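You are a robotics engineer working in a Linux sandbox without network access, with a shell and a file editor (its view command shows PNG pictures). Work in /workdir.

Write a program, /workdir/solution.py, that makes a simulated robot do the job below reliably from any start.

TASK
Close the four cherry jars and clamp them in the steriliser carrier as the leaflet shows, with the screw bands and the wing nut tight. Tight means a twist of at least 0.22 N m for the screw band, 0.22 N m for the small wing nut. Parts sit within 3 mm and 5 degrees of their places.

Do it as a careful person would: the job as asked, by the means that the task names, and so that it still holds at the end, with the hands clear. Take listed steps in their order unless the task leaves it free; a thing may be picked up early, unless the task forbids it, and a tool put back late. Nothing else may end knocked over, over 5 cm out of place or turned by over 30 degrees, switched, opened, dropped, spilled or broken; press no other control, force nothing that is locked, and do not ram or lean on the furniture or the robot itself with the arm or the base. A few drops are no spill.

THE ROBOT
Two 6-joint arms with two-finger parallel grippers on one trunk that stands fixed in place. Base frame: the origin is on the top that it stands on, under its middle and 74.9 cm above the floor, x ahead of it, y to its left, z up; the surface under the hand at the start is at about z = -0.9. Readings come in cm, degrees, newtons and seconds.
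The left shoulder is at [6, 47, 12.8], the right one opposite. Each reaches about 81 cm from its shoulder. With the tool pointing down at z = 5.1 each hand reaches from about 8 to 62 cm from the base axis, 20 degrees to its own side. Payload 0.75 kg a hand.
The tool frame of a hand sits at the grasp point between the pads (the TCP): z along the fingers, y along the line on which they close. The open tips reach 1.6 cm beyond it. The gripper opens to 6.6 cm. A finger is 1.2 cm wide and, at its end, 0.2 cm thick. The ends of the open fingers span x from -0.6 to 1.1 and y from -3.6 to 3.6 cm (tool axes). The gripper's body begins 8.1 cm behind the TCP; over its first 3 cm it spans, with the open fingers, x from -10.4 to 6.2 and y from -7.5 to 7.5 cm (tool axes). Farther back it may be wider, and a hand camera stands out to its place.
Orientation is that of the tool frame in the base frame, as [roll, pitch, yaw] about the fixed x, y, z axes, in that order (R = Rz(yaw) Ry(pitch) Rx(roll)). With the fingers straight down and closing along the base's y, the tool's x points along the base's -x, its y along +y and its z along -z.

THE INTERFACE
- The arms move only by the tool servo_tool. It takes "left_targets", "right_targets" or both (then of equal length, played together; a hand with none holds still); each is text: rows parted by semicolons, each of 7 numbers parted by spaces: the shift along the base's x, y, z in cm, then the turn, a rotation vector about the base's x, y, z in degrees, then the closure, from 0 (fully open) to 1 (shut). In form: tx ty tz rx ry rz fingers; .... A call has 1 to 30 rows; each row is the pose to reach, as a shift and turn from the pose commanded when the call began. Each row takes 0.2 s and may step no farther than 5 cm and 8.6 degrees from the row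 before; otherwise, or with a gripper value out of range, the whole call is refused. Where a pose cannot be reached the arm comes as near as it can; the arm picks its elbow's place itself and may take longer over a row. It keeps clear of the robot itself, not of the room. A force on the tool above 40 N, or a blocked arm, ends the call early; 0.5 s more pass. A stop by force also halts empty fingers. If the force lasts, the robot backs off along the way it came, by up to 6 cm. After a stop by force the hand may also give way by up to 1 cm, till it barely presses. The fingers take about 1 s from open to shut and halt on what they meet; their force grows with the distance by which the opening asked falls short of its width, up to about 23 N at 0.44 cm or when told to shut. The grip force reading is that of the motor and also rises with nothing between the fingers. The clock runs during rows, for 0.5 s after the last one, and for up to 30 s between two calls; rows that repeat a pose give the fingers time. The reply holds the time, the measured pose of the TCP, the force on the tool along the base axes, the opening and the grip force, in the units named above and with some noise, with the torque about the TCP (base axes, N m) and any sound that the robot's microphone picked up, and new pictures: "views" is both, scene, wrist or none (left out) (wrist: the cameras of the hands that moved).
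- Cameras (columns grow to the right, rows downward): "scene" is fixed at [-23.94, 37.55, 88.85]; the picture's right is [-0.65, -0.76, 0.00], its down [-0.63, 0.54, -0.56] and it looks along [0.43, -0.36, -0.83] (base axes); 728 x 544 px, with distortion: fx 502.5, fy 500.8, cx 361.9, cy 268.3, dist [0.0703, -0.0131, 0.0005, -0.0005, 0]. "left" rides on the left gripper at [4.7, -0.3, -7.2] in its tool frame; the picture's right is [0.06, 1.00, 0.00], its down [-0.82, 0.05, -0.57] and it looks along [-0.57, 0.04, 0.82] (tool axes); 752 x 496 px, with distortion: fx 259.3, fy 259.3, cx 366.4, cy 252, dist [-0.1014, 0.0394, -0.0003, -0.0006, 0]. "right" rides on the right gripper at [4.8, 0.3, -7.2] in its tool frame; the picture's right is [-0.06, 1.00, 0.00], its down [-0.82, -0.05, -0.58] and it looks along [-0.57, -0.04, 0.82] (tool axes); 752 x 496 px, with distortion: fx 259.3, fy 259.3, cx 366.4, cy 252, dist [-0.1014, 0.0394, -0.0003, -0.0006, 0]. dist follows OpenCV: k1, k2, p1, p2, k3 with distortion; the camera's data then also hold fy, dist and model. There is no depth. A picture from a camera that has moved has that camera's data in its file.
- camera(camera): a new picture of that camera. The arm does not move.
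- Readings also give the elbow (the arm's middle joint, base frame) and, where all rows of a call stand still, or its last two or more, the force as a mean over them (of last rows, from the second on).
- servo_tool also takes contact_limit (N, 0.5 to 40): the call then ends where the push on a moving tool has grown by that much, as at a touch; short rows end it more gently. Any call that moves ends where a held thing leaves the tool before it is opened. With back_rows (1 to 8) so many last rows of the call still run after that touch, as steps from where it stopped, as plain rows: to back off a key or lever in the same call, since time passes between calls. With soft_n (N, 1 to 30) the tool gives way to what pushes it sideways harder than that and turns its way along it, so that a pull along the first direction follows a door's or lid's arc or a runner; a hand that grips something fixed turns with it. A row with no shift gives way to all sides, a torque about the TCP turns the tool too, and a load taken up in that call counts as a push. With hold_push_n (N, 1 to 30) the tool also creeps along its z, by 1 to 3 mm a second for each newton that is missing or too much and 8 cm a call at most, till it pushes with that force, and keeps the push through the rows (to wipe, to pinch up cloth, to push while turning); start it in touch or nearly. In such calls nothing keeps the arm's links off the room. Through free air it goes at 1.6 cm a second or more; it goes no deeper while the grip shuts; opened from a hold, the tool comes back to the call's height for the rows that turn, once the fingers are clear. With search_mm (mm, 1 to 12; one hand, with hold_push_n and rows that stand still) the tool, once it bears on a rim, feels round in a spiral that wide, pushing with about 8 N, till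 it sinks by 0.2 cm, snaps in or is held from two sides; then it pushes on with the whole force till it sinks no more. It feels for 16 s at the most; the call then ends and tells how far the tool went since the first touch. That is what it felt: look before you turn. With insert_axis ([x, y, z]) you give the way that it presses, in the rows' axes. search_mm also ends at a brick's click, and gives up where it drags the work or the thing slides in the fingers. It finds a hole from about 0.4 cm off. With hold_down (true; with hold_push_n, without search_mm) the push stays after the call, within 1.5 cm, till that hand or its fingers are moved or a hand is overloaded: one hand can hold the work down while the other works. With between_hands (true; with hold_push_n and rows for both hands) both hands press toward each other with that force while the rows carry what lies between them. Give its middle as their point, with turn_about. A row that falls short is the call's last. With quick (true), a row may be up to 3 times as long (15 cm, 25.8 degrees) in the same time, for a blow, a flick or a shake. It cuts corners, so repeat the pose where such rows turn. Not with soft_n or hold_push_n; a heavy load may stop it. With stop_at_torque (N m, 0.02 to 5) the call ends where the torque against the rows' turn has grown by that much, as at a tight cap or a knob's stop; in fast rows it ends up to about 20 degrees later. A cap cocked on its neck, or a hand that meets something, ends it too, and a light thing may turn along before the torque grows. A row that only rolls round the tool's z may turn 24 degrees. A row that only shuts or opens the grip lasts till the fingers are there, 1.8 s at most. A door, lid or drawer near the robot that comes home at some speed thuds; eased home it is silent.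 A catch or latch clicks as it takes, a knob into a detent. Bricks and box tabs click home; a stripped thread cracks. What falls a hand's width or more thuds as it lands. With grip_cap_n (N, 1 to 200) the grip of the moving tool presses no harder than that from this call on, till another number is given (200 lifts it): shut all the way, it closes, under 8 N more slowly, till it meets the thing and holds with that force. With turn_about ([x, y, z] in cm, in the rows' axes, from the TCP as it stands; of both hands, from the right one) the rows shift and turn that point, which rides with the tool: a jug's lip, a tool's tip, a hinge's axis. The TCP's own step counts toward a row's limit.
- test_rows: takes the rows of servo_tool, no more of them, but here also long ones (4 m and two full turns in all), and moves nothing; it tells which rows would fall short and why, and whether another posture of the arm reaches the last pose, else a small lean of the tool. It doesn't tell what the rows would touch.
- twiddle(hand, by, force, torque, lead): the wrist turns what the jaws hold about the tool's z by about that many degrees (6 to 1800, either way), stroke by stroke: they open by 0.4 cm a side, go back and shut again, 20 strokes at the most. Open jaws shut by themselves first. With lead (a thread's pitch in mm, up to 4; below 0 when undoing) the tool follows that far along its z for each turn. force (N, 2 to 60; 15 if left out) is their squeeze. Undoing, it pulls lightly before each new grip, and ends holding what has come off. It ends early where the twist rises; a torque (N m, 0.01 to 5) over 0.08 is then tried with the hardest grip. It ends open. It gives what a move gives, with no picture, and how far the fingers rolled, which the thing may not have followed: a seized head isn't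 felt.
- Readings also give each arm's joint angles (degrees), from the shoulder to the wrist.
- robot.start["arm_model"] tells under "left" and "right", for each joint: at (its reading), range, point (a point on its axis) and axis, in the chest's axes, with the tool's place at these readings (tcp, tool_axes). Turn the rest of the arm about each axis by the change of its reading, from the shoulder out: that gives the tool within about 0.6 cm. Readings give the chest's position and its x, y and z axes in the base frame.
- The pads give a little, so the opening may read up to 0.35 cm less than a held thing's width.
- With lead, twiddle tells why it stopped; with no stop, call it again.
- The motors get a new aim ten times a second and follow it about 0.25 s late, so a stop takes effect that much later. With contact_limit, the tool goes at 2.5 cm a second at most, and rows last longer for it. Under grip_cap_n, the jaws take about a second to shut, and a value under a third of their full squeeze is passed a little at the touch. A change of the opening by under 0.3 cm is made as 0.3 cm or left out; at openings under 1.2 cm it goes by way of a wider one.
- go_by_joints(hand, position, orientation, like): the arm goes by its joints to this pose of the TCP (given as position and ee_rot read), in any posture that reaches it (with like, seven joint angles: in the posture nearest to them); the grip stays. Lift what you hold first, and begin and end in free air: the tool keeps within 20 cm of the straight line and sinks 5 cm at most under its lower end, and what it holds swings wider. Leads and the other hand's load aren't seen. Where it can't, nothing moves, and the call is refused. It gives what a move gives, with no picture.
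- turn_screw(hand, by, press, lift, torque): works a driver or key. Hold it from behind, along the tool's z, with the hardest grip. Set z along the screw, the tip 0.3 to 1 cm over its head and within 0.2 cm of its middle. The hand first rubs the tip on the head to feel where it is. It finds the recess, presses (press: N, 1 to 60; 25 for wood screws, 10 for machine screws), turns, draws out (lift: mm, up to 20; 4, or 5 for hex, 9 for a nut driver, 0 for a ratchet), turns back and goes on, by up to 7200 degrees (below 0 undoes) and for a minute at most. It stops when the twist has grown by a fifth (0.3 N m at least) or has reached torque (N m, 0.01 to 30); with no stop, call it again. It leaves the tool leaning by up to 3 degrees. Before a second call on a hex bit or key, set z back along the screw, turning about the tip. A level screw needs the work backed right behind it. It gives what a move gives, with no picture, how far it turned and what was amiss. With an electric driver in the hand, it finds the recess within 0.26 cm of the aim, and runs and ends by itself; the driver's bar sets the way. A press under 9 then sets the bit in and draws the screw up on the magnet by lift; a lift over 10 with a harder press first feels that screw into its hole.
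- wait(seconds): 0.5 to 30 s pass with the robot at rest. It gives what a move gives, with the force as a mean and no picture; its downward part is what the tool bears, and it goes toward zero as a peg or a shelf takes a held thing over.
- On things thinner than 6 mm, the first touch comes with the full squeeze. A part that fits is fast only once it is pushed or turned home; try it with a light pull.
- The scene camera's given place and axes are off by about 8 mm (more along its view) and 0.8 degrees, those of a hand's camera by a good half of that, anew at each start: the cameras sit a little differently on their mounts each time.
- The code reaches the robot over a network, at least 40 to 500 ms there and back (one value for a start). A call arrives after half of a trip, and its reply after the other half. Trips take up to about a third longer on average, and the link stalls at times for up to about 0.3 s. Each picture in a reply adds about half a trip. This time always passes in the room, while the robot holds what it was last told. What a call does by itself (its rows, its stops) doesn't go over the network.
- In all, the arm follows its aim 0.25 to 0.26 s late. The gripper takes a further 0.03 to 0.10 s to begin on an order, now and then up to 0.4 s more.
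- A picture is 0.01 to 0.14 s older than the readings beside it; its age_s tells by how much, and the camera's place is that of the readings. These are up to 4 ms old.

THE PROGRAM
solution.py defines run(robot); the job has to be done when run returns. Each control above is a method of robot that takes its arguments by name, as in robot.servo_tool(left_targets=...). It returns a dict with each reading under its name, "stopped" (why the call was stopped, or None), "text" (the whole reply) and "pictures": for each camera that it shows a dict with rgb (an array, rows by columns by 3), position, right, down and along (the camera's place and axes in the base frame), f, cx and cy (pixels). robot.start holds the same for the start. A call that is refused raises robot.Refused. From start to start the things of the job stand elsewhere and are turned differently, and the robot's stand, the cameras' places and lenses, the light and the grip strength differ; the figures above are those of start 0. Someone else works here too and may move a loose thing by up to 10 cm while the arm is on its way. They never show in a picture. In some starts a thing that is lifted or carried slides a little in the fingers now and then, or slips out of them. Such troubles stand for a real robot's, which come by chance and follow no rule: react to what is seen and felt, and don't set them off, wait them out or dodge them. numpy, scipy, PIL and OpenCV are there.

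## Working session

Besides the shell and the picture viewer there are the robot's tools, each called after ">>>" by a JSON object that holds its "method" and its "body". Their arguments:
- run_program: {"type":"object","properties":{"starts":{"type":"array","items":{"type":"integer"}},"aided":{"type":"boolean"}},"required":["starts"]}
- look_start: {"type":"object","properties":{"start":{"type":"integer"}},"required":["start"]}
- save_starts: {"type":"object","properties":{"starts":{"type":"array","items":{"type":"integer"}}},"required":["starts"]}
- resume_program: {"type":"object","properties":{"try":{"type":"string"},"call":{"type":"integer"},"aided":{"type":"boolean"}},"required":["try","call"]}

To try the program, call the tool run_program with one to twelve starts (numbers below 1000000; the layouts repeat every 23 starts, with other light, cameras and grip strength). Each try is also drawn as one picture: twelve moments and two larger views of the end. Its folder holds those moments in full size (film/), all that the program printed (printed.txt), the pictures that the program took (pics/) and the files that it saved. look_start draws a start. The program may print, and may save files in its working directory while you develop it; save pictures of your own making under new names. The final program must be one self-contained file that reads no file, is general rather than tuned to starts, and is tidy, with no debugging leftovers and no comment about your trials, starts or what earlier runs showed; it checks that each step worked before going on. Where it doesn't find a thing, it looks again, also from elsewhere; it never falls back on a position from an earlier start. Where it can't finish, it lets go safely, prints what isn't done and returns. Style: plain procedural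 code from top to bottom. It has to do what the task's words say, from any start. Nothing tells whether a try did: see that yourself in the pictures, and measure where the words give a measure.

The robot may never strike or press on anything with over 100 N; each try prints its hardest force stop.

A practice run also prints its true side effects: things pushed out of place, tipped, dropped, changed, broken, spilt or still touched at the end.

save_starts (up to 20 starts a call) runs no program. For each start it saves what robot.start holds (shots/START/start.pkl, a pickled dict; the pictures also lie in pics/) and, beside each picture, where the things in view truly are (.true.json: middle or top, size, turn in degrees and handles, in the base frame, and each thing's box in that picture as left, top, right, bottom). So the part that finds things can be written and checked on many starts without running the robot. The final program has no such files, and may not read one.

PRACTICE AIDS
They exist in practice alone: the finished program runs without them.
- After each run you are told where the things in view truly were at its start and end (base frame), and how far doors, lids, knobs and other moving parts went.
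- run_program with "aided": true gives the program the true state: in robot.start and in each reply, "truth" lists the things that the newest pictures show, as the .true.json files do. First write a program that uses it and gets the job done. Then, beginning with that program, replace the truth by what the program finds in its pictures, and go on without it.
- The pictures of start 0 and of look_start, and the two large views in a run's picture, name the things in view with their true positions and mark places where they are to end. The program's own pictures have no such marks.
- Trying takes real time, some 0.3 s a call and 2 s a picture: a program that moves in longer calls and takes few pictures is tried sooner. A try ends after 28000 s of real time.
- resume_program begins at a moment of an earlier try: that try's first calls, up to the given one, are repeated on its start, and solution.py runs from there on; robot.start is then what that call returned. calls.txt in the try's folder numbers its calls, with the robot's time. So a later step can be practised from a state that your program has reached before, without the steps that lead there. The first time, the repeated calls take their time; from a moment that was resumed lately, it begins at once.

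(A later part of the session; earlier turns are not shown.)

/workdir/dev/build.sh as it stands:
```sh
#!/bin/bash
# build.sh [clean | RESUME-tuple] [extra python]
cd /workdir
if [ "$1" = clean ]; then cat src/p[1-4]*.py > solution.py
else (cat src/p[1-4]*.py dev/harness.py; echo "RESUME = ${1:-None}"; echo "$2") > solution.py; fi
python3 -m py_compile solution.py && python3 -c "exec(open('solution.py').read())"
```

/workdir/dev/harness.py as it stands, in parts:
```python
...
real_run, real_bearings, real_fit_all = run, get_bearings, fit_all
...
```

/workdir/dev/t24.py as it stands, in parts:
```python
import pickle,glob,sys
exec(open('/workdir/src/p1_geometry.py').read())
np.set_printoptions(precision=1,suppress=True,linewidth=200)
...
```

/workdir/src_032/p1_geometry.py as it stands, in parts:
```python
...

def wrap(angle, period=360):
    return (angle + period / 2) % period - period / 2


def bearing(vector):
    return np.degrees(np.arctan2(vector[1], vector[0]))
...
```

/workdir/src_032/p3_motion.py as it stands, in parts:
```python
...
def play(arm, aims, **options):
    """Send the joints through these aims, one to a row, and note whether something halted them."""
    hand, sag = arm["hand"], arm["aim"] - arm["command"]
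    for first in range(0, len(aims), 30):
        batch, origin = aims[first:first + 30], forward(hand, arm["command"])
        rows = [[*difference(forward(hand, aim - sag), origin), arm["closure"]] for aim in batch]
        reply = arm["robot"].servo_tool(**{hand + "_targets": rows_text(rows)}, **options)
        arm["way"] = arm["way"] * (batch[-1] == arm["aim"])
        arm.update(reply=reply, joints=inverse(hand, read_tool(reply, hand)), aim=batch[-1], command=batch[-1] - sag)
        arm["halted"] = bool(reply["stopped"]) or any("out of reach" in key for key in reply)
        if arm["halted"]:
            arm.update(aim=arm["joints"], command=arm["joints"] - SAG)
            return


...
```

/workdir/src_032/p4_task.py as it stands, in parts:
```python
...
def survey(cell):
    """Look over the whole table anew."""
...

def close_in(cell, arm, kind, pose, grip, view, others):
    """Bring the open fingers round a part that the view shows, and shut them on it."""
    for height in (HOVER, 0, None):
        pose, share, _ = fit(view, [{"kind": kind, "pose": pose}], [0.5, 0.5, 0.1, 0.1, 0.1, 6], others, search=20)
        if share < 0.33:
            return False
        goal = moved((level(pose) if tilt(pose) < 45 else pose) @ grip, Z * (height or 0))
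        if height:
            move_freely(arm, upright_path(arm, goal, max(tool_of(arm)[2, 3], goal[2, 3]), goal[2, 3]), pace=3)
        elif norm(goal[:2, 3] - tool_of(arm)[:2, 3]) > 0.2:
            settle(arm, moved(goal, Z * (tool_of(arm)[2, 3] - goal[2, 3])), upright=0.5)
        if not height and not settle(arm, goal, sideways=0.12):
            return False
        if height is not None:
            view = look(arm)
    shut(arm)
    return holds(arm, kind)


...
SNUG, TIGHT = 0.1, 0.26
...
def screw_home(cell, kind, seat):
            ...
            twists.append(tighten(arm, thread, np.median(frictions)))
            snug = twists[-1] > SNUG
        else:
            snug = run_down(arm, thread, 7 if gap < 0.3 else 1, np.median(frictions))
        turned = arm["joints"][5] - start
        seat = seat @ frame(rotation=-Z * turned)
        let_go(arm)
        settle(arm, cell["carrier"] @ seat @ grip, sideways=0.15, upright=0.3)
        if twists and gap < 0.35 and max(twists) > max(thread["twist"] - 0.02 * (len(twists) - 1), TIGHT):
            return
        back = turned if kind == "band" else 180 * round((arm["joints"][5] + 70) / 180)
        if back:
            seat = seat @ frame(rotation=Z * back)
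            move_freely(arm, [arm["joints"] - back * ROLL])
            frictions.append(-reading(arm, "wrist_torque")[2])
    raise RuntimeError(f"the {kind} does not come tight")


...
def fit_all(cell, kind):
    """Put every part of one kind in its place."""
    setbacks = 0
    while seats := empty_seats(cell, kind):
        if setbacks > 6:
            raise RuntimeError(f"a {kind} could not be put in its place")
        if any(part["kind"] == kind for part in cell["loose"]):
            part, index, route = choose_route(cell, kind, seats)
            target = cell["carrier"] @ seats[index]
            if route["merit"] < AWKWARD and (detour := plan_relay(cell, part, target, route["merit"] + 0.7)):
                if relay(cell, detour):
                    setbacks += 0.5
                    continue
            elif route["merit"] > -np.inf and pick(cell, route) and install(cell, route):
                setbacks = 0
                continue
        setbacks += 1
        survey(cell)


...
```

>>> {"method": "run_program", "body": {"starts": [39,45], "aided": true}}

```text
start 39: the program ran to its end; ended at 1822 s after 1321 calls; force stops 0; side effects: none; picture: runs/033_start39/film.png
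truly, at the start (base frame, cm): small cherry jar middle [23.6, 15.2, 3.1], turned -86.0 degrees; glass stopper middle [21.5, -39.9, 0.5], turned -1.0 degrees; small cherry jar middle [6.7, 8.9, 3.1], turned 39.0 degrees; glass stopper middle [32.1, -20.2, 0.5], turned 130.0 degrees; small cherry jar middle [53.1, 21.0, 3.1], turned -16.0 degrees; glass stopper middle [23.6, -21.4, 0.5], turned 168.0 degrees; small cherry jar middle [22.7, 24.7, 3.1], turned -150.0 degrees; glass stopper middle [31.3, -31.0, 0.5], turned 38.0 degrees; hold-down cross middle [36.4, 19.7, 0.6], turned 85.0 degrees; screw band middle [12.0, -28.3, 0.3], turned -153.0 degrees; screw band middle [11.4, -12.5, 0.3], turned -81.0 degrees; screw band middle [45.6, -10.1, 0.3], turned -114.0 degrees; screw band middle [51.1, -22.8, 0.3], turned -104.0 degrees; small wing nut middle [14.0, 20.3, 0.4], turned 72.0 degrees; steriliser carrier middle [28.4, -3.2, 5.8], turned -94.0 degrees; leaflet middle [72.2, 4.6, 12.8], turned -89.0 degrees
truly, at the end (base frame, cm): small cherry jar middle [32.9, 0.5, 3.9], turned -105.0 degrees; glass stopper middle [32.8, 0.5, 7.9], turned -50.0 degrees; small cherry jar middle [32.2, -7.7, 3.9], turned -63.0 degrees; glass stopper middle [23.9, -7.2, 7.9], turned 83.0 degrees; small cherry jar middle [24.3, 1.2, 3.9], turned -110.0 degrees; glass stopper middle [32.2, -7.8, 7.9], turned 139.0 degrees; small cherry jar middle [23.8, -7.2, 3.9], turned -119.0 degrees; glass stopper middle [24.3, 1.2, 7.9], turned 33.0 degrees; hold-down cross middle [28.3, -3.3, 9.9], turned 41.0 degrees; screw band middle [32.9, 0.5, 7.4], turned -64.0 degrees; screw band middle [32.2, -7.7, 7.4], turned 84.0 degrees; screw band middle [24.3, 1.2, 7.4], turned 43.0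 degrees; screw band middle [23.8, -7.2, 7.4], turned 44.0 degrees; small wing nut middle [28.3, -3.2, 11.9], turned -157.0 degrees
Done: the jars are closed and clamped.

start 45: the program ran to its end; ended at 1604 s after 1197 calls; force stops 0; side effects: none; picture: runs/033_start45/film.png
truly, at the start (base frame, cm): small cherry jar middle [42.2, 7.4, 2.7], turned -162.0 degrees; glass stopper middle [45.8, -17.6, 0.1], turned -4.0 degrees; small cherry jar middle [21.6, 30.0, 2.7], turned 60.0 degrees; glass stopper middle [36.9, -12.9, 0.1], turned 106.0 degrees; small cherry jar middle [37.4, 21.5, 2.7], turned -121.0 degrees; glass stopper middle [17.1, -12.6, 0.1], turned 119.0 degrees; small cherry jar middle [36.5, 31.0, 2.7], turned -62.0 degrees; glass stopper middle [28.0, -10.9, 0.1], turned 82.0 degrees; hold-down cross middle [56.2, 29.0, 0.2], turned 66.0 degrees; screw band middle [18.6, -22.4, -0.1], turned 49.0 degrees; screw band middle [2.1, -17.4, -0.1], turned 7.0 degrees; screw band middle [46.1, -4.8, -0.1], turned -42.0 degrees; screw band middle [30.6, -20.3, -0.1], turned -7.0 degrees; small wing nut middle [6.1, 11.8, 0.0], turned -92.0 degrees; steriliser carrier middle [26.9, 5.7, 5.4], turned -95.0 degrees; leaflet middle [64.3, -5.0, 12.4], turned -99.0 degrees
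truly, at the end (base frame, cm): small cherry jar middle [30.5, 1.2, 3.5], turned -31.0 degrees; glass stopper middle [23.0, 10.4, 7.4], turned -7.0 degrees; small cherry jar middle [23.0, 10.4, 3.5], turned -31.0 degrees; glass stopper middle [30.5, 1.2, 7.4], turned 100.0 degrees; small cherry jar middle [22.3, 1.8, 3.5], turned 152.0 degrees; glass stopper middle [31.4, 9.5, 7.4], turned 66.0 degrees; small cherry jar middle [31.4, 9.6, 3.5], turned -81.0 degrees; glass stopper middle [22.3, 1.8, 7.4], turned 53.0 degrees; hold-down cross middle [26.8, 5.7, 9.5], turned -51.0 degrees; screw band middle [22.3, 1.8, 7.0], turned -178.0 degrees; screw band middle [31.4, 9.6, 7.0], turned 118.0 degrees; screw band middle [23.0, 10.4, 6.9], turned 116.0 degrees; screw band middle [30.5, 1.2, 7.0], turned -169.0 degrees; small wing nut middle [26.9, 5.7, 11.5], turned -177.0 degrees
Done: the jars are closed and clamped.
```

```bash
cd /workdir; for s in 39 45; do echo == $s; grep -E 'UNDO|TIGHTEN' runs/033_start$s/trace.txt | cut -c1-250; done; python3 dev/sm.py 033
```

```text
== 39
360 t568 TIGHTEN 0.07
393 t603 TIGHTEN 0.30
419 t629 TIGHTEN 0.30
425 t635 UNDO before [('opper', 89.0), ('y jar', -113.0), (' band', 50.0), ('rrier', -94.0)]
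439 t648 UNDO push 12 q [  0.    0.   -0.4  -1.   -1.7  -2.4  -3.1  -3.9  -4.3  -8.1 -10.7 -13.9 -17.  -19.6] tq [-0.01 -0.08 -0.34 -0.35 -0.35 -0.29 -0.3  -0.36 -0.36 -0.17 -0.16 -0.16 -0.16 -0.15]
440 t649 UNDO after [('opper', 94.0), ('y jar', -108.0), (' band', 70.0), ('rrier', -94.0)]
452 t659 TIGHTEN 0.37
453 t660 UNDO retight 0.36666666666666664 [('opper', 84.0), ('y jar', -118.0), (' band', 44.0), ('rrier', -94.0)]
588 t839 TIGHTEN 0.25
608 t860 TIGHTEN 0.35
616 t868 UNDO before [('y jar', -104.0), ('opper', 38.0), (' band', 46.0), ('rrier', -94.0)]
630 t881 UNDO push 22 q [ -0.   -0.   -0.7  -1.4  -1.9  -2.9  -3.2  -4.   -4.8  -7.6 -10.9 -13.9 -16.8 -19.8] tq [ 0.03 -0.13 -0.23 -0.24 -0.28 -0.33 -0.26 -0.33 -0.32 -0.4  -0.17 -0.15 -0.33 -0.37]
631 t882 UNDO after [('y jar', -94.0), ('opper', 49.0), (' band', 65.0), ('rrier', -94.0)]
642 t891 TIGHTEN 0.34
643 t892 UNDO retight 0.34333333333333327 [('y jar', -109.0), ('opper', 33.0), (' band', 43.0), ('rrier', -94.0)]
803 t1095 TIGHTEN 0.34
810 t1103 UNDO before [('y jar', -78.0), ('opper', -23.0), (' band', -44.0), ('rrier', -94.0)]
824 t1116 UNDO push 22 q [  0.   -0.2  -1.   -1.9  -2.2  -3.   -3.3  -4.   -4.6  -7.4 -10.9 -13.8 -17.1 -18.2] tq [ 0.01 -0.09 -0.21 -0.08 -0.09 -0.29 -0.34 -0.4  -0.45 -0.38 -0.22 -0.2  -0.18 -0.98]
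825 t1117 UNDO after [('y jar', -74.0), ('opper', -19.0), (' band', -28.0), ('rrier', -94.0)]
841 t1132 TIGHTEN 0.35
842 t1133 UNDO retight 0.3499999999999999 [('y jar', -105.0), ('opper', -50.0), (' band', -64.0), ('rrier', -94.0)]
963 t1291 TIGHTEN 0.35
970 t1299 UNDO before [('y jar', -46.0), ('opper', 156.0), (' band', 101.0), ('rrier', -94.0)]
984 t1312 UNDO push 4 q [  0.    0.   -0.6  -1.4  -2.2  -2.9  -3.6  -4.2  -4.9  -8.  -11.1 -13.8 -17.  -20.2] tq [-0.03 -0.14 -0.25 -0.21 -0.19 -0.22 -0.19 -0.23 -0.22 -0.19 -0.17 -0.2  -0.16 -0.16]
985 t1312 UNDO after [('y jar', -26.0), ('opper', 176.0), (' band', 122.0), ('rrier', -94.0)]
1003 t1329 TIGHTEN 0.33
1004 t1330 UNDO retight 0.32666666666666666 [('y jar', -63.0), ('opper', 139.0), (' band', 84.0), ('rrier', -94.0)]
1283 t1782 TIGHTEN 0.42
1289 t1789 UNDO before [('cross', 41.0), ('g nut', -153.0), ('rrier', -94.0)]
1303 t1801 UNDO push 7 q [ -0.2  -0.8  -1.2  -2.1  -2.4  -3.1  -3.9  -4.7  -5.3  -7.9 -11.2 -14.  -16.6 -19.8] tq [ 0.24  0.16  0.12  0.01 -0.01 -0.03 -0.03 -0.08 -0.07 -0.12 -0.23 -0.23 -0.38 -0.35]
1304 t1802 UNDO after [('cross', 41.0), ('g nut', -153.0), ('rrier', -94.0)]
1313 t1810 TIGHTEN 0.45
1314 t1811 UNDO retight 0.45333333333333337 [('cross', 41.0), ('g nut', -157.0), ('rrier', -94.0)]
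== 45
368 t559 TIGHTEN 0.23
382 t573 TIGHTEN 0.36
389 t580 UNDO before [('y jar', 157.0), ('opper', 57.0), (' band', -174.0), ('rrier', -95.0)]
403 t591 UNDO push 12 q [ -0.   -0.2  -0.5  -1.3  -2.   -2.8  -3.6  -3.9  -4.9  -7.7 -11.1 -14.3 -17.2 -20.3] tq [ 0.03 -0.29 -0.33 -0.32 -0.33 -0.31 -0.32 -0.33 -0.29 -0.35 -0.19 -0.12 -0.14 -0.11]
404 t592 UNDO after [('y jar', 165.0), ('opper', 66.0), (' band', -154.0), ('rrier', -95.0)]
415 t601 TIGHTEN 0.37
416 t602 UNDO retight 0.3666666666666667 [('y jar', 152.0), ('opper', 53.0), (' band', -178.0), ('rrier', -95.0)]
528 t748 TIGHTEN 0.35
534 t755 UNDO before [('y jar', -20.0), ('opper', 111.0), (' band', -158.0), ('rrier', -95.0)]
548 t766 UNDO push 22 q [ -0.1  -0.2  -0.7  -1.4  -2.1  -2.9  -3.5  -3.8  -4.8  -8.5 -11.1 -14.  -17.  -19.6] tq [-0.03 -0.1  -0.17 -0.17 -0.18 -0.13 -0.2  -0.29 -0.39 -0.01 -0.17 -0.1  -0.31 -0.34]
549 t767 UNDO after [('y jar', -12.0), ('opper', 119.0), (' band', -150.0), ('rrier', -95.0)]
558 t774 TIGHTEN 0.35
559 t775 UNDO retight 0.35000000000000003 [('y jar', -31.0), ('opper', 100.0), (' band', -169.0), ('rrier', -95.0)]
683 t933 TIGHTEN 0.33
702 t950 TIGHTEN 0.36
708 t957 UNDO before [('opper', 12.0), ('y jar', -13.0), (' band', 134.0), ('rrier', -95.0)]
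722 t968 UNDO push 22 q [ -0.   -0.4  -0.9  -2.   -2.2  -2.8  -3.5  -4.3  -4.8  -7.8 -10.5 -13.5 -17.  -20. ] tq [ 0.19 -0.02 -0.06 -0.01 -0.14 -0.25 -0.17 -0.27 -0.24 -0.33 -0.33 -0.38 -0.2  -0.21]
723 t969 UNDO after [('opper', 19.0), ('y jar', -5.0), (' band', 148.0), ('rrier', -95.0)]
739 t982 TIGHTEN 0.33
740 t983 UNDO retight 0.3333333333333333 [('opper', -7.0), ('y jar', -31.0), (' band', 116.0), ('rrier', -96.0)]
868 t1142 TIGHTEN 0.35
874 t1148 UNDO before [('opper', 73.0), ('y jar', -74.0), (' band', 125.0), ('rrier', -96.0)]
888 t1159 UNDO push 4 q [ -0.   -0.2  -0.8  -1.4  -2.2  -3.   -3.6  -4.7  -5.1  -8.2 -11.2 -14.3 -17.3 -20.2] tq [-0.04 -0.12 -0.21 -0.2  -0.18 -0.21 -0.24 -0.19 -0.2  -0.22 -0.19 -0.23 -0.19 -0.2 ]
889 t1160 UNDO after [('opper', 93.0), ('y jar', -55.0), (' band', 144.0), ('rrier', -96.0)]
901 t1169 TIGHTEN 0.34
902 t1170 UNDO retight 0.3433333333333333 [('opper', 66.0), ('y jar', -81.0), (' band', 117.0), ('rrier', -96.0)]
1158 t1567 TIGHTEN 0.43
1166 t1575 UNDO before [('cross', -51.0), ('g nut', -176.0), ('rrier', -96.0)]
1180 t1587 UNDO push 7 q [ -0.2  -0.6  -0.9  -1.8  -2.3  -3.1  -4.   -4.2  -5.   -8.  -10.6 -13.4 -16.5 -19.2] tq [ 0.25  0.14  0.05  0.   -0.04 -0.01  0.08 -0.03 -0.07 -0.23 -0.3  -0.44 -0.43 -0.4 ]
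1181 t1587 UNDO after [('cross', -51.0), ('g nut', -175.0), ('rrier', -96.0)]
1189 t1594 TIGHTEN 0.42
1190 t1595 UNDO retight 0.4166666666666667 [('cross', -51.0), ('g nut', -177.0), ('rrier', -96.0)]
033_start39 24 23 |Jl0|Jl0|Jl8|Jr8|Sr0|Sr0|Sr0|Sr0|Br0 07 30 30 37|Br0 25 35 34|Br0 34 35|Br0 35 33|Cl8 low1.69|Nl0 42 45
033_start45 33 33 |Jl0|Jl0|Jl0|Jl0|Sr0|Sr0|Sl16|Sr16|Br0 23 36 37|Br0 35 35|Br16 33 36 33|Bl24 35 34|Cl0 low1.68|Nl0 43 42
```

```bash
cd /workdir && for f in $(grep -l 'left the tool' runs/0[23]*/trace.txt); do echo "$f: $(tail -1 $(dirname $f)/printed.txt | cut -c1-60) CAR $(grep -m1 ' CAL ' $f | cut -d']' -f1 | cut -d'[' -f2)"; grep -E '  \. .*left the tool' $f | sed -E 's/ tl .* w / w /; s/\(.*//' | cut -c1-150; done
```

```text
runs/027_start1/trace.txt: Not done, as the band does not come tight. Still to be fitte CAR 24.13  6.2  -0.81
471 t865   . r travel 12 [15.9  -9.28 19.9 ] w 0.0 19.4 stopped in row 6 
runs/029_start1/trace.txt: Done: the jars are closed and clamped. CAR 24.12  6.22 -0.68
169 t338   . r travel 12 [28.56  2.42 13.49] w 0.0 20.1 stopped in row 11 
255 t498   . l pick>turn_over>travel 17 [18.2  -8.65 21.47] w 0.0 19.2 stopped in row 5 
runs/029_start14/trace.txt: Done: the jars are closed and clamped. CAR 29.26 10.59 -0.8 
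731 t1205   . l travel 12 [45.1  22.57 17.8 ] w 0.0 18.9 stopped in row 7 
runs/029_start20/trace.txt: Done: the jars are closed and clamped. CAR 31.22  6.06 -0.73
195 t370   . r pick>look 1 [ 37.2  -14.03   3.97] w 0.0 19.2 stopped in row 1 
runs/029_start9/trace.txt: Done: the jars are closed and clamped. CAR 30.12  6.98 -0.56
235 t432   . r travel 11 [42.73 -4.64 17.54] w 0.0 25.6 stopped in row 5 
runs/030_start31/trace.txt: Not done, as a jar could not be put in its place. Still to b CAR 26.74 -0.32 -0.92
60 t129   . l travel 18 [31.88 21.44 23.83] w 0.0 25.9 stopped in row 10 
runs/031_start0/trace.txt: Done: the jars are closed and clamped. CAR 26.91  4.15 -1.12
300 t539   . l relay>set_down>travel 19 [46.57 -8.63 21.62] w 0.0 17.9 stopped in row 5 
runs/031_start14/trace.txt: Done: the jars are closed and clamped. CAR 29.27 10.58 -0.77
159 t342   . l pick>turn_over>travel 17 [23.66  1.4  43.9 ] w 0.0 18.1 stopped in row 15 
runs/031_start26/trace.txt: Done: the jars are closed and clamped. CAR 30.34  2.27 -0.42
304 t556   . l relay>set_down>travel 30 [45.52 27.73 20.85] w 0.0 21.2 stopped in row 8 
```

```bash
cd /workdir && sed -n 58,62p runs/030_start31/calls.txt | cut -c1-260; grep -c . runs/030_start31/calls.txt; grep -i -E 'stop|left the|thud' runs/030_start31/calls.txt | cut -c1-100 | head -3; cat runs/030_start31/printed.txt; ls runs/032_start43/pics | wc -l; df -h /workdir | tail -1; python3 -m pyflakes --version; awk 'length>132' src/*.py | wc -l
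```

```text
58 124.9 s servo_tool
59 126.1 s servo_tool
60 129.2 s servo_tool
61 129.9 s servo_tool
62 131.7 s servo_tool
368
Not done, as a jar could not be put in its place. Still to be fitted: 1 x jar, 4 x stopper, 4 x band, 1 x cross, 1 x nut
348
/dev/vda        252G   13G   69G  17% /
0
python3.13: No module named pyflakes
```

```bash
cd /workdir && python3 - <<'E'
def sub(p,a,b):
    s=open(p).read(); assert s.count(a)==1,(a,s.count(a)); open(p,'w').write(s.replace(a,b))
sub('src/p3_motion.py','''        if arm["halted"]:
            arm.update(aim=''','''        if arm["halted"]:
            print(f"The {hand} arm halted:", reply["stopped"] or "its goal is out of reach")
            arm.update(aim=''')
sub('src/p4_task.py','''(len(twists) - 1), TIGHT):
            return
''','''(len(twists) - 1), TIGHT):
            print(f"A {kind} is tight at {max(twists):.2f} N m.")
            return
''')
sub('src/p4_task.py','''        setbacks += 1
        survey(cell)''','''        setbacks += 1
        print(f"A {kind} is missing or would not go in; looking over the table again.")
        survey(cell)''')
E
dev/build.sh clean && python3 - <<'E'
import ast,collections
src=open('/workdir/solution.py').read(); t=ast.parse(src)
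loads=collections.Counter(n.id for n in ast.walk(t) if isinstance(n,ast.Name) and isinstance(n.ctx,ast.Load))
top=[n.name for n in t.body if isinstance(n,ast.FunctionDef)]+[x.id for n in t.body if isinstance(n,ast.Assign) for g in n.targets for x in ast.walk(g) if isinstance(x,ast.Name)]+[a.asname or a.name for n in t.body if isinstance(n,(ast.Import,ast.ImportFrom)) for a in n.names]
print('unused top:',[n for n in top if not loads[n]])
for f in t.body:
    if isinstance(f,ast.FunctionDef):
        L={n.id for n in ast.walk(f) if isinstance(n,ast.Name) and isinstance(n.ctx,ast.Load)}
        S={n.id for n in ast.walk(f) if isinstance(n,ast.Name) and isinstance(n.ctx,ast.Store)}|{a.arg for a in f.args.args}
        if S-L-{'_'}: print(f.name,S-L-{'_'})
E
grep -n -i -E 'truth|open\(|pickle|trial|earlier run|start [0-9]' solution.py; wc -l solution.py; cd dev && OMP_NUM_THREADS=1 python3 smoke.py 3 0.0
```

```text
unused top: ['wrap']
close_in {'cell'}
1324 solution.py
A band is tight at 0.47 N m.
A band is tight at 0.47 N m.
A band is tight at 0.47 N m.
A band is tight at 0.47 N m.
A nut is tight at 0.43 N m.
Done: the jars are closed and clamped.
554 calls 694.4000000000075
```

```bash
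cd /workdir && python3 - <<'E'
p='src/p1_geometry.py'; s=open(p).read()
s=s.replace('''def wrap(angle, period=360):
    return (angle + period / 2) % period - period / 2


''',''); open(p,'w').write(s)
p='src/p4_task.py'; s=open(p).read(); print(s.count('close_in(cell, '))
s=s.replace('close_in(cell, ','close_in('); open(p,'w').write(s)
E
dev/build.sh clean && cp solution.py dev/final_034.py && cd dev && OMP_NUM_THREADS=1 python3 smoke.py 3 0.01 | tail -4
```

```text
3
A band is tight at 0.47 N m.
A nut is tight at 0.43 N m.
Done: the jars are closed and clamped.
537 calls 680.600000000007
```

>>> {"method": "run_program", "body": {"starts": [46,47,48,49,50,52,53,54,55,56,57,58]}}

```text
start 46: the program ran to its end; ended at 1398 s after 1011 calls; force stops 0; side effects: none; picture: runs/034_start46/film.png
truly, at the start (base frame, cm): small cherry jar middle [27.0, 24.0, 2.6], turned -29.0 degrees; glass stopper middle [9.7, 12.1, 0.0], turned 5.0 degrees; small cherry jar middle [41.2, 42.2, 2.6], turned 117.0 degrees; glass stopper middle [51.5, -11.2, 0.0], turned 162.0 degrees; small cherry jar middle [47.1, 30.8, 2.6], turned 66.0 degrees; glass stopper middle [36.0, -15.7, 0.0], turned -10.0 degrees; small cherry jar middle [6.6, 27.0, 2.6], turned -125.0 degrees; glass stopper middle [28.6, -17.4, 0.0], turned -96.0 degrees; hold-down cross middle [48.3, 14.6, 0.1], turned -48.0 degrees; screw band middle [24.1, -40.5, -0.2], turned -132.0 degrees; screw band middle [5.9, -17.0, -0.2], turned -101.0 degrees; screw band middle [49.7, -2.3, -0.2], turned 10.0 degrees; screw band middle [40.2, -28.8, -0.2], turned -85.0 degrees; small wing nut middle [20.8, 32.8, -0.1], turned 16.0 degrees; steriliser carrier middle [27.3, 3.9, 5.3],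 turned -87.0 degrees; leaflet middle [72.1, 3.6, 12.3], turned -85.0 degrees
truly, at the end (base frame, cm): small cherry jar middle [31.2, 8.4, 3.4], turned -52.0 degrees; glass stopper middle [31.2, 8.3, 7.4], turned -78.0 degrees; small cherry jar middle [22.8, 8.0, 3.4], turned 9.0 degrees; glass stopper middle [22.8, 8.0, 7.4], turned -159.0 degrees; small cherry jar middle [23.3, -0.6, 3.4], turned -57.0 degrees; glass stopper middle [23.4, -0.6, 7.4], turned -45.0 degrees; small cherry jar middle [31.7, -0.2, 3.4], turned 69.0 degrees; glass stopper middle [31.7, -0.2, 7.4], turned -83.0 degrees; hold-down cross middle [27.3, 3.9, 9.4], turned -132.0 degrees; screw band middle [23.3, -0.6, 6.9], turned 40.0 degrees; screw band middle [31.7, -0.2, 6.9], turned -44.0 degrees; screw band middle [31.2, 8.4, 6.9], turned 120.0 degrees; screw band middle [22.8, 8.0, 6.9], turned 132.0 degrees; small wing nut middle [27.3, 3.9, 11.4], turned 8.0 degrees
A band is tight at 0.34 N m.
A band is tight at 0.35 N m.
A band is tight at 0.36 N m.
A band is tight at 0.34 N m.
A nut is tight at 0.40 N m.
Done: the jars are closed and clamped.

start 47: the simulator could not run this start; take another

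start 48: the program ran to its end; ended at 748 s after 406 calls; force stops 0; side effects: none; picture: runs/034_start48/film.png
truly, at the start (base frame, cm): small cherry jar middle [10.0, 2.8, 2.7], turned 47.0 degrees; glass stopper middle [35.1, -32.0, 0.1], turned 61.0 degrees; small cherry jar middle [31.4, 42.1, 2.7], turned -173.0 degrees; glass stopper middle [3.2, -17.0, 0.1], turned -136.0 degrees; small cherry jar middle [48.8, 5.1, 2.7], turned 122.0 degrees; glass stopper middle [59.3, 7.7, 0.1], turned -61.0 degrees; small cherry jar middle [20.8, 21.0, 2.7], turned -24.0 degrees; glass stopper middle [53.4, -26.0, 0.1], turned 175.0 degrees; hold-down cross middle [53.8, 26.4, 0.2], turned 95.0 degrees; screw band middle [26.9, -21.7, -0.1], turned 75.0 degrees; screw band middle [16.0, -27.3, -0.1], turned -124.0 degrees; screw band middle [39.2, -10.6, -0.1], turned -157.0 degrees; screw band middle [43.5, -25.4, -0.1], turned 164.0 degrees; small wing nut middle [38.7, 23.3, 0.0], turned 136.0 degrees; steriliser carrier middle [31.0, 5.1, 5.4], turned -87.0 degrees; leaflet middle [75.1, 17.7, 12.4], turned -85.0 degrees
truly, at the end (base frame, cm): small cherry jar middle [34.8, 9.6, 3.5], turned 106.0 degrees; glass stopper middle [35.1, -32.0, 0.1], turned 61.0 degrees; small cherry jar middle [27.0, 0.8, 3.5], turned 116.0 degrees; glass stopper middle [3.2, -17.0, 0.1], turned -136.0 degrees; small cherry jar middle [26.5, 9.1, 3.5], turned 125.0 degrees; glass stopper middle [59.3, 7.7, 0.1], turned -61.0 degrees; small cherry jar middle [35.3, 1.2, 3.5], turned 39.0 degrees; glass stopper middle [53.4, -26.0, 0.1], turned 175.0 degrees; hold-down cross middle [53.8, 26.4, 0.2], turned 95.0 degrees; screw band middle [26.9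, -21.7, -0.1], turned 75.0 degrees; screw band middle [16.0, -27.3, -0.1], turned -124.0 degrees; screw band middle [39.2, -10.6, -0.1], turned -157.0 degrees; screw band middle [43.5, -25.4, -0.1], turned 164.0 degrees; small wing nut middle [38.7, 23.3, 0.0], turned 136.0 degrees
A jar is missing or would not go in; looking over the table again.
A jar is missing or would not go in; looking over the table again.
A jar is missing or would not go in; looking over the table again.
A jar is missing or would not go in; looking over the table again.
A jar is missing or would not go in; looking over the table again.
A jar is missing or would not go in; looking over the table again.
A jar is missing or would not go in; looking over the table again.
A jar is missing or would not go in; looking over the table again.
A jar is missing or would not go in; looking over the table again.
A jar is missing or would not go in; looking over the table again.
Not done, as a jar could not be put in its place. Still to be fitted: 1 x jar, 4 x stopper, 4 x band, 1 x cross, 1 x nut

start 49: the program ran to its end; ended at 1865 s after 1129 calls; force stops 0; side effects: none; picture: runs/034_start49/film.png
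truly, at the start (base frame, cm): small cherry jar middle [25.1, 25.2, 3.5], turned -57.0 degrees; glass stopper middle [36.3, -32.9, 0.8], turned -170.0 degrees; small cherry jar middle [34.7, 26.1, 3.5], turned 125.0 degrees; glass stopper middle [10.8, -17.0, 0.8], turned -46.0 degrees; small cherry jar middle [46.8, -4.2, 3.5], turned 49.0 degrees; glass stopper middle [49.7, -13.7, 0.8], turned -113.0 degrees; small cherry jar middle [47.1, 30.7, 3.5], turned -61.0 degrees; glass stopper middle [30.9, -23.7, 0.8], turned -172.0 degrees; hold-down cross middle [52.8, 15.1, 1.0], turned 78.0 degrees; screw band middle [22.0, -23.1, 0.7], turned -170.0 degrees; screw band middle [13.2, -27.1, 0.7], turned -92.0 degrees; screw band middle [32.7, -13.5, 0.7], turned 70.0 degrees; screw band middle [50.3, -23.5, 0.7], turned -92.0 degrees; small wing nut middle [8.1, 30.4, 0.8], turned -126.0 degrees; steriliser carrier middle [30.1, 2.4, 6.1], turned -95.0 degrees; leaflet middle [76.0, -2.1, 13.1], turned -92.0 degrees
truly, at the end (base frame, cm): small cherry jar middle [34.8, 6.2, 4.3], turned -38.0 degrees; glass stopper middle [34.0, -2.3, 8.2], turned -167.0 degrees; small cherry jar middle [26.2, 7.0, 4.3], turned 64.0 degrees; glass stopper middle [25.5, -1.5, 8.2], turned -95.0 degrees; small cherry jar middle [33.9, -2.3, 4.3], turned 83.0 degrees; glass stopper middle [26.2, 7.1, 8.2], turned -84.0 degrees; small cherry jar middle [25.5, -1.5, 4.3], turned 177.0 degrees; glass stopper middle [34.7, 6.3, 8.2], turned -171.0 degrees; hold-down cross middle [30.1, 2.4, 10.3], turned 40.0 degrees; screw band middle [33.9, -2.3, 7.7], turned -114.0 degrees; screw band middle [25.5, -1.5, 7.7], turned 37.0 degrees; screw band middle [26.2, 7.0, 7.7], turned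 -96.0 degrees; screw band middle [34.8, 6.2, 7.7], turned 69.0 degrees; small wing nut middle [30.1, 2.4, 12.3], turned -29.0 degrees
A band is tight at 0.37 N m.
A band is tight at 0.36 N m.
A band is tight at 0.35 N m.
A band is tight at 0.34 N m.
A nut is tight at 0.41 N m.
Done: the jars are closed and clamped.

start 50: the program ran to its end; ended at 1778 s after 1080 calls; force stops 0; side effects: none; picture: runs/034_start50/film.png
truly, at the start (base frame, cm): small cherry jar middle [9.9, 3.9, 2.6], turned 159.0 degrees; glass stopper middle [24.6, -11.4, 0.0], turned -69.0 degrees; small cherry jar middle [17.1, 36.2, 2.6], turned 165.0 degrees; glass stopper middle [11.4, -11.3, 0.0], turned -135.0 degrees; small cherry jar middle [21.8, 24.1, 2.6], turned -72.0 degrees; glass stopper middle [30.4, -33.5, 0.0], turned 113.0 degrees; small cherry jar middle [12.8, 22.4, 2.6], turned 148.0 degrees; glass stopper middle [54.7, -7.3, 0.0], turned 72.0 degrees; hold-down cross middle [39.3, 30.1, 0.1], turned 124.0 degrees; screw band middle [23.3, -21.2, -0.2], turned 83.0 degrees; screw band middle [43.6, -10.3, -0.2], turned 21.0 degrees; screw band middle [49.6, 4.3, -0.2], turned 162.0 degrees; screw band middle [33.6, -10.3, -0.2], turned -167.0 degrees; small wing nut middle [35.6, 43.3, -0.1], turned 179.0 degrees; steriliser carrier middle [29.1, 7.9, 5.3], turned -85.0 degrees; leaflet middle [71.8, 4.4, 12.3], turned -93.0 degrees
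truly, at the end (base frame, cm): small cherry jar middle [33.4, 4.1, 3.4], turned 92.0 degrees; glass stopper middle [32.8, 12.6, 7.3], turned -112.0 degrees; small cherry jar middle [32.8, 12.6, 3.4], turned -176.0 degrees; glass stopper middle [24.5, 11.9, 7.3], turned -148.0 degrees; small cherry jar middle [25.2, 3.4, 3.4], turned -134.0 degrees; glass stopper middle [25.2, 3.4, 7.3], turned 142.0 degrees; small cherry jar middle [24.4, 11.9, 3.4], turned 106.0 degrees; glass stopper middle [33.5, 4.1, 7.3], turned 97.0 degrees; hold-down cross middle [29.1, 7.9, 9.4], turned 50.0 degrees; screw band middle [25.2, 3.4, 6.9], turned -119.0 degrees; screw band middle [33.4, 4.1, 6.9], turned -156.0 degrees; screw band middle [24.4, 11.9, 6.9], turned -64.0 degrees; screw band middle [32.8, 12.6, 6.9], turned -51.0 degrees; small wing nut middle [29.0, 8.0, 11.4], turned -171.0 degrees; steriliser carrier middle [29.0, 8.0, 5.3], turned -85.0 degrees
A stopper is missing or would not go in; looking over the table again.
A band is tight at 0.34 N m.
A band is tight at 0.40 N m.
A band is tight at 0.35 N m.
A band is tight at 0.35 N m.
A nut is tight at 0.41 N m.
Done: the jars are closed and clamped.

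start 52: the program ran to its end; ended at 1544 s after 1093 calls; force stops 0; side effects: none; picture: runs/034_start52/film.png
truly, at the start (base frame, cm): small cherry jar middle [8.2, 7.9, 2.9], turned 7.0 degrees; glass stopper middle [8.4, -24.7, 0.2], turned 72.0 degrees; small cherry jar middle [23.8, 41.7, 2.9], turned -26.0 degrees; glass stopper middle [38.8, -30.7, 0.2], turned 35.0 degrees; small cherry jar middle [30.9, 29.5, 2.9], turned -175.0 degrees; glass stopper middle [44.7, -3.0, 0.2], turned -90.0 degrees; small cherry jar middle [9.1, 22.2, 2.9], turned -107.0 degrees; glass stopper middle [2.1, -14.2, 0.2], turned -12.0 degrees; hold-down cross middle [39.2, 44.4, 0.4], turned -22.0 degrees; screw band middle [48.2, -18.7, 0.1], turned 63.0 degrees; screw band middle [20.2, -24.6, 0.1], turned -15.0 degrees; screw band middle [26.5, -14.5, 0.1], turned 71.0 degrees; screw band middle [47.5, 9.0, 0.1], turned -44.0 degrees; small wing nut middle [33.9, 21.7, 0.2], turned 23.0 degrees; steriliser carrier middle [29.7, 6.9, 5.6], turned -96.0 degrees; leaflet middle [70.3, 15.3, 12.5], turned -99.0 degrees
truly, at the end (base frame, cm): small cherry jar middle [34.4, 10.8, 3.7], turned -17.0 degrees; glass stopper middle [25.2, 3.1, 7.6], turned 26.0 degrees; small cherry jar middle [25.1, 3.1, 3.7], turned -131.0 degrees; glass stopper middle [34.3, 10.7, 7.6], turned 179.0 degrees; small cherry jar middle [25.9, 11.6, 3.7], turned 121.0 degrees; glass stopper middle [33.4, 2.3, 7.6], turned -91.0 degrees; small cherry jar middle [33.4, 2.3, 3.7], turned -78.0 degrees; glass stopper middle [25.9, 11.6, 7.6], turned -37.0 degrees; hold-down cross middle [29.7, 6.9, 9.7], turned -140.0 degrees; screw band middle [33.4, 2.3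, 7.1], turned -92.0 degrees; screw band middle [25.1, 3.1, 7.1], turned 145.0 degrees; screw band middle [25.9, 11.6, 7.1], turned -156.0 degrees; screw band middle [34.4, 10.8, 7.1], turned 124.0 degrees; small wing nut middle [29.7, 6.9, 11.7], turned 145.0 degrees
A jar is missing or would not go in; looking over the table again.
A band is tight at 0.34 N m.
A band is tight at 0.37 N m.
A band is tight at 0.37 N m.
A band is tight at 0.34 N m.
A nut is tight at 0.42 N m.
Done: the jars are closed and clamped.

start 53: the program ran to its end; ended at 1746 s after 1124 calls; force stops 0; side effects: none; picture: runs/034_start53/film.png
truly, at the start (base frame, cm): small cherry jar middle [5.4, 25.6, 2.8], turned 50.0 degrees; glass stopper middle [9.2, 12.9, 0.1], turned -160.0 degrees; small cherry jar middle [18.6, 39.0, 2.8], turned -96.0 degrees; glass stopper middle [22.0, -24.7, 0.1], turned -29.0 degrees; small cherry jar middle [37.2, 21.9, 2.8], turned -71.0 degrees; glass stopper middle [52.4, -3.6, 0.1], turned 157.0 degrees; small cherry jar middle [43.2, 39.7, 2.8], turned -68.0 degrees; glass stopper middle [59.8, -12.2, 0.1], turned -161.0 degrees; hold-down cross middle [54.2, 26.5, 0.3], turned -171.0 degrees; screw band middle [54.9, -23.4, 0.0], turned -67.0 degrees; screw band middle [36.6, -30.7, 0.0], turned -125.0 degrees; screw band middle [32.6, -13.0, 0.0], turned -150.0 degrees; screw band middle [46.6, -14.1, 0.0], turned -79.0 degrees; small wing nut middle [25.0, 28.4, 0.1], turned 95.0 degrees; steriliser carrier middle [32.0, 6.3, 5.5], turned -83.0 degrees
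truly, at the end (base frame, cm): small cherry jar middle [36.6, 2.6, 3.6], turned 12.0 degrees; glass stopper middle [35.6, 11.0, 7.5], turned 163.0 degrees; small cherry jar middle [28.3, 1.7, 3.6], turned 155.0 degrees; glass stopper middle [28.4, 1.7, 7.5], turned -49.0 degrees; small cherry jar middle [27.2, 10.1, 3.6], turned -95.0 degrees; glass stopper middle [36.6, 2.7, 7.5], turned 161.0 degrees; small cherry jar middle [35.7, 11.1, 3.6], turned 150.0 degrees; glass stopper middle [27.2, 10.2, 7.5], turned 178.0 degrees; hold-down cross middle [31.9, 6.4, 9.6], turned 142.0 degrees; screw band middle [27.2, 10.1, 7.0], turned 95.0 degrees; screw band middle [36.6, 2.6, 7.0], turned 41.0 degrees; screw band middle [35.7, 11.1, 7.0], turned -25.0 degrees; screw band middle [28.3, 1.7, 7.0], turned 93.0 degrees; small wing nut middle [31.9, 6.3, 11.6], turned -169.0 degrees
A jar is missing or would not go in; looking over the table again.
A band is tight at 0.34 N m.
A band is tight at 0.34 N m.
A band is tight at 0.36 N m.
A band is tight at 0.36 N m.
A nut is tight at 0.41 N m.
Done: the jars are closed and clamped.

start 54: the program ran to its end; ended at 1520 s after 1063 calls; force stops 0; side effects: none; picture: runs/034_start54/film.png
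truly, at the start (base frame, cm): small cherry jar middle [23.8, 46.0, 3.2], turned 85.0 degrees; glass stopper middle [9.0, -13.1, 0.5], turned 17.0 degrees; small cherry jar middle [24.6, 31.1, 3.2], turned 144.0 degrees; glass stopper middle [25.8, -24.0, 0.5], turned -58.0 degrees; small cherry jar middle [46.9, 0.6, 3.2], turned 56.0 degrees; glass stopper middle [35.8, -21.2, 0.5], turned 53.0 degrees; small cherry jar middle [17.9, 16.1, 3.2], turned -126.0 degrees; glass stopper middle [6.9, -22.2, 0.5], turned 71.0 degrees; hold-down cross middle [40.0, 26.4, 0.7], turned -56.0 degrees; screw band middle [33.6, -38.5, 0.4], turned -34.0 degrees; screw band middle [17.9, -33.3, 0.4], turned 53.0 degrees; screw band middle [23.7, -15.4, 0.4], turned 169.0 degrees; screw band middle [43.2, -10.9, 0.4], turned -153.0 degrees; small wing nut middle [4.6, 27.6, 0.5], turned -50.0 degrees; steriliser carrier middle [27.0, -0.7, 5.9], turned -93.0 degrees; leaflet middle [70.6, -6.1, 12.8], turned -100.0 degrees
truly, at the end (base frame, cm): small cherry jar middle [22.6, -4.7, 4.0], turned -60.0 degrees; glass stopper middle [31.4, 3.5, 7.9], turned -43.0 degrees; small cherry jar middle [23.0, 3.7, 4.0], turned 86.0 degrees; glass stopper middle [22.9, 3.6, 7.9], turned -57.0 degrees; small cherry jar middle [30.9, -5.1, 4.0], turned 104.0 degrees; glass stopper middle [22.6, -4.7, 7.9], turned 26.0 degrees; small cherry jar middle [31.4, 3.5, 4.0], turned -96.0 degrees; glass stopper middle [30.9, -5.1, 7.9], turned 44.0 degrees; hold-down cross middle [26.9, -0.6, 10.0], turned -138.0 degrees; screw band middle [22.6, -4.7, 7.4], turned 144.0 degrees; screw band middle [30.9, -5.1, 7.4], turned 156.0 degrees; screw band middle [31.4, 3.5, 7.4], turned -60.0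 degrees; screw band middle [23.0, 3.7, 7.4], turned 24.0 degrees; small wing nut middle [27.0, -0.6, 12.0], turned 1.0 degrees
A band is tight at 0.33 N m.
A band is tight at 0.33 N m.
A band is tight at 0.35 N m.
A band is tight at 0.35 N m.
A nut is tight at 0.42 N m.
Done: the jars are closed and clamped.

start 55: the program ran to its end; ended at 1473 s after 1047 calls; force stops 0; side effects: none; picture: runs/034_start55/film.png
truly, at the start (base frame, cm): small cherry jar middle [28.2, 22.2, 3.0], turned -22.0 degrees; glass stopper middle [47.1, -9.8, 0.4], turned 161.0 degrees; small cherry jar middle [38.6, 51.9, 3.0], turned 20.0 degrees; glass stopper middle [52.7, -1.8, 0.4], turned 172.0 degrees; small cherry jar middle [12.3, 25.6, 3.0], turned 71.0 degrees; glass stopper middle [44.6, 3.8, 0.4], turned -168.0 degrees; small cherry jar middle [20.5, 31.2, 3.0], turned 93.0 degrees; glass stopper middle [33.3, -10.6, 0.4], turned -133.0 degrees; hold-down cross middle [43.6, 32.4, 0.5], turned 69.0 degrees; screw band middle [3.2, -16.3, 0.2], turned 141.0 degrees; screw band middle [31.2, -28.7, 0.2], turned -71.0 degrees; screw band middle [55.2, 6.8, 0.2], turned -154.0 degrees; screw band middle [43.0, -26.8, 0.2], turned -30.0 degrees; small wing nut middle [29.1, 48.2, 0.3], turned 4.0 degrees; steriliser carrier middle [30.4, 7.2, 5.7], turned -89.0 degrees; leaflet middle [72.9, 9.0, 12.7], turned -93.0 degrees
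truly, at the end (base frame, cm): small cherry jar middle [26.1, 3.0, 3.8], turned -99.0 degrees; glass stopper middle [34.5, 3.2, 7.7], turned -161.0 degrees; small cherry jar middle [34.5, 3.2, 3.8], turned -111.0 degrees; glass stopper middle [26.0, 11.5, 7.7], turned 151.0 degrees; small cherry jar middle [26.0, 11.5, 3.8], turned 80.0 degrees; glass stopper middle [34.5, 11.7, 7.7], turned -176.0 degrees; small cherry jar middle [34.6, 11.7, 3.8], turned 101.0 degrees; glass stopper middle [26.1, 3.0, 7.7], turned -150.0 degrees; hold-down cross middle [30.3, 7.3, 9.8], turned -44.0 degrees; screw band middle [26.0, 11.5, 7.3], turned -3.0 degrees; screw band middle [26.1, 3.0, 7.3], turned 102.0 degrees; screw band middle [34.6, 11.7, 7.3], turned -89.0 degrees; screw band middle [34.5, 3.2, 7.3], turned 178.0 degrees; small wing nut middle [30.4, 7.3, 11.8], turned 22.0 degrees
A stopper is missing or would not go in; looking over the table again.
A band is tight at 0.37 N m.
A band is tight at 0.38 N m.
A band is tight at 0.38 N m.
A band is tight at 0.38 N m.
A nut is tight at 0.42 N m.
Done: the jars are closed and clamped.

start 56: the program ran to its end; ended at 2060 s after 1147 calls; force stops 0; side effects: none; picture: runs/034_start56/film.png
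truly, at the start (base frame, cm): small cherry jar middle [32.7, 17.1, 2.9], turned 91.0 degrees; glass stopper middle [41.1, -17.7, 0.3], turned -170.0 degrees; small cherry jar middle [19.1, 29.4, 2.9], turned 103.0 degrees; glass stopper middle [6.6, -30.7, 0.3], turned -145.0 degrees; small cherry jar middle [50.1, 3.9, 2.9], turned 58.0 degrees; glass stopper middle [47.6, -6.6, 0.3], turned 169.0 degrees; small cherry jar middle [22.1, 39.0, 2.9], turned 158.0 degrees; glass stopper middle [31.0, -13.3, 0.3], turned 109.0 degrees; hold-down cross middle [50.0, 22.8, 0.4], turned -150.0 degrees; screw band middle [20.8, -29.0, 0.1], turned -142.0 degrees; screw band middle [52.9, -17.3, 0.1], turned -143.0 degrees; screw band middle [43.7, -28.5, 0.1], turned 26.0 degrees; screw band middle [31.6, -30.0, 0.1], turned -46.0 degrees; small wing nut middle [46.8, 43.5, 0.2], turned 152.0 degrees; steriliser carrier middle [32.9, 2.5, 5.6], turned -96.0 degrees
truly, at the end (base frame, cm): small cherry jar middle [29.1, 7.3, 3.7], turned 30.0 degrees; glass stopper middle [36.6, -2.2, 7.7], turned -164.0 degrees; small cherry jar middle [28.3, -1.3, 3.7], turned 41.0 degrees; glass stopper middle [37.5, 6.5, 7.7], turned -41.0 degrees; small cherry jar middle [37.4, 6.4, 3.7], turned -64.0 degrees; glass stopper middle [29.1, 7.2, 7.7], turned 166.0 degrees; small cherry jar middle [36.6, -2.1, 3.7], turned -44.0 degrees; glass stopper middle [28.2, -1.2, 7.7], turned 92.0 degrees; hold-down cross middle [33.0, 2.6, 9.7], turned 130.0 degrees; screw band middle [28.3, -1.3, 7.2], turned 16.0 degrees; screw band middle [37.4, 6.4, 7.2], turned 15.0 degrees; screw band middle [36.6, -2.1, 7.2], turned 132.0 degrees; screw band middle [29.1, 7.3, 7.2], turned 154.0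 degrees; small wing nut middle [32.9, 2.6, 11.7], turned -168.0 degrees
A stopper is missing or would not go in; looking over the table again.
A band is tight at 0.34 N m.
A band is tight at 0.36 N m.
A band is tight at 0.34 N m.
A band is tight at 0.37 N m.
A nut is tight at 0.44 N m.
Done: the jars are closed and clamped.

start 57: the program ran to its end; ended at 1664 s after 1054 calls; force stops 0; side effects: none; picture: runs/034_start57/film.png
truly, at the start (base frame, cm): small cherry jar middle [41.8, 42.4, 3.3], turned 74.0 degrees; glass stopper middle [49.8, -7.8, 0.6], turned 2.0 degrees; small cherry jar middle [26.6, 27.3, 3.3], turned 96.0 degrees; glass stopper middle [13.3, -27.5, 0.6], turned -100.0 degrees; small cherry jar middle [27.6, 19.0, 3.3], turned -94.0 degrees; glass stopper middle [43.1, 4.9, 0.6], turned 20.0 degrees; small cherry jar middle [16.4, 22.0, 3.3], turned -92.0 degrees; glass stopper middle [44.8, -30.3, 0.6], turned 136.0 degrees; hold-down cross middle [48.2, 20.5, 0.8], turned -1.0 degrees; screw band middle [36.7, -41.4, 0.5], turned 110.0 degrees; screw band middle [26.1, -16.7, 0.5], turned 12.0 degrees; screw band middle [37.6, -13.5, 0.5], turned 44.0 degrees; screw band middle [12.8, -4.9, 0.5], turned 64.0 degrees; small wing nut middle [17.5, 39.0, 0.6], turned -56.0 degrees; steriliser carrier middle [27.8, 2.7, 6.0], turned -88.0 degrees; leaflet middle [72.4, -6.0, 13.0], turned -80.0 degrees
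truly, at the end (base frame, cm): small cherry jar middle [23.7, -1.7, 4.1], turned -35.0 degrees; glass stopper middle [23.3, 6.8, 8.0], turned 23.0 degrees; small cherry jar middle [32.1, -1.5, 4.1], turned -127.0 degrees; glass stopper middle [32.2, -1.5, 8.0], turned -128.0 degrees; small cherry jar middle [31.7, 7.1, 4.1], turned -97.0 degrees; glass stopper middle [31.7, 7.1, 8.0], turned -67.0 degrees; small cherry jar middle [23.3, 6.8, 4.1], turned -145.0 degrees; glass stopper middle [23.8, -1.7, 8.0], turned 162.0 degrees; hold-down cross middle [27.7, 2.8, 10.1], turned -43.0 degrees; screw band middle [32.1, -1.5, 7.5], turned -132.0 degrees; screw band middle [23.7, -1.7, 7.5], turned -178.0 degrees; screw band middle [23.3, 6.8, 7.5], turned -118.0 degrees; screw band middle [31.7, 7.1, 7.5], turned 166.0 degrees; small wing nut middle [27.8, 2.7, 12.1], turned -42.0 degrees
A band is tight at 0.35 N m.
A band is tight at 0.35 N m.
A band is tight at 0.34 N m.
A band is tight at 0.35 N m.
A nut is tight at 0.42 N m.
Done: the jars are closed and clamped.

start 58: the program ran to its end; ended at 2096 s after 1174 calls; force stops 0; side effects: none; picture: runs/034_start58/film.png
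truly, at the start (base frame, cm): small cherry jar middle [33.7, 23.7, 3.1], turned -102.0 degrees; glass stopper middle [8.6, -6.1, 0.5], turned -30.0 degrees; small cherry jar middle [23.6, 46.7, 3.1], turned -69.0 degrees; glass stopper middle [29.8, -6.5, 0.5], turned -143.0 degrees; small cherry jar middle [14.2, 18.9, 3.1], turned 55.0 degrees; glass stopper middle [44.1, -16.3, 0.5], turned 155.0 degrees; small cherry jar middle [25.3, 36.6, 3.1], turned -178.0 degrees; glass stopper middle [12.4, -16.9, 0.5], turned -9.0 degrees; hold-down cross middle [54.2, 32.8, 0.6], turned 56.0 degrees; screw band middle [0.5, -21.8, 0.3], turned 102.0 degrees; screw band middle [46.8, -4.7, 0.3], turned -47.0 degrees; screw band middle [45.1, 12.3, 0.3], turned -36.0 degrees; screw band middle [36.2, -24.9, 0.3], turned 65.0 degrees; small wing nut middle [37.5, 42.0, 0.4], turned 23.0 degrees; steriliser carrier middle [28.6, 8.9, 5.8], turned -96.0 degrees; leaflet middle [65.6, -4.9, 12.8], turned -104.0 degrees
truly, at the end (base frame, cm): small cherry jar middle [32.2, 4.4, 3.9], turned 151.0 degrees; glass stopper middle [33.2, 12.7, 7.9], turned -46.0 degrees; small cherry jar middle [24.7, 13.6, 3.9], turned -179.0 degrees; glass stopper middle [24.7, 13.6, 7.9], turned 167.0 degrees; small cherry jar middle [23.8, 5.3, 3.9], turned -39.0 degrees; glass stopper middle [23.8, 5.3, 7.9], turned 121.0 degrees; small cherry jar middle [33.2, 12.8, 3.9], turned -178.0 degrees; glass stopper middle [32.2, 4.4, 7.9], turned -32.0 degrees; hold-down cross middle [28.5, 8.9, 9.9], turned -51.0 degrees; screw band middle [32.2, 4.4, 7.4], turned -163.0 degrees; screw band middle [24.7, 13.6, 7.4], turned 66.0 degrees; screw band middle [33.2, 12.8, 7.4], turned 49.0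 degrees; screw band middle [23.8, 5.3, 7.4], turned -168.0 degrees; small wing nut middle [28.6, 9.0, 11.9], turned 13.0 degrees; steriliser carrier middle [28.6, 9.0, 5.8], turned -96.0 degrees
A stopper is missing or would not go in; looking over the table again.
The right arm halted: stopped in row 4 (right hand): the held thing left the tool; the commanded pose is now the measured one
A stopper is missing or would not go in; looking over the table again.
A band is tight at 0.35 N m.
A band is tight at 0.36 N m.
A band is tight at 0.34 N m.
A band is tight at 0.35 N m.
A nut is tight at 0.43 N m.
Done: the jars are closed and clamped.
```

```bash
cd /workdir && ls runs/034_start48/pics/*.png | wc -l; cat > dev/x_jars.py <<'E'
def fit_all(cell, kind):
    if kind == "jar": real_fit_all(cell, kind)
E
dev/build.sh None "$(cat dev/x_jars.py)"
```

```text
175
```

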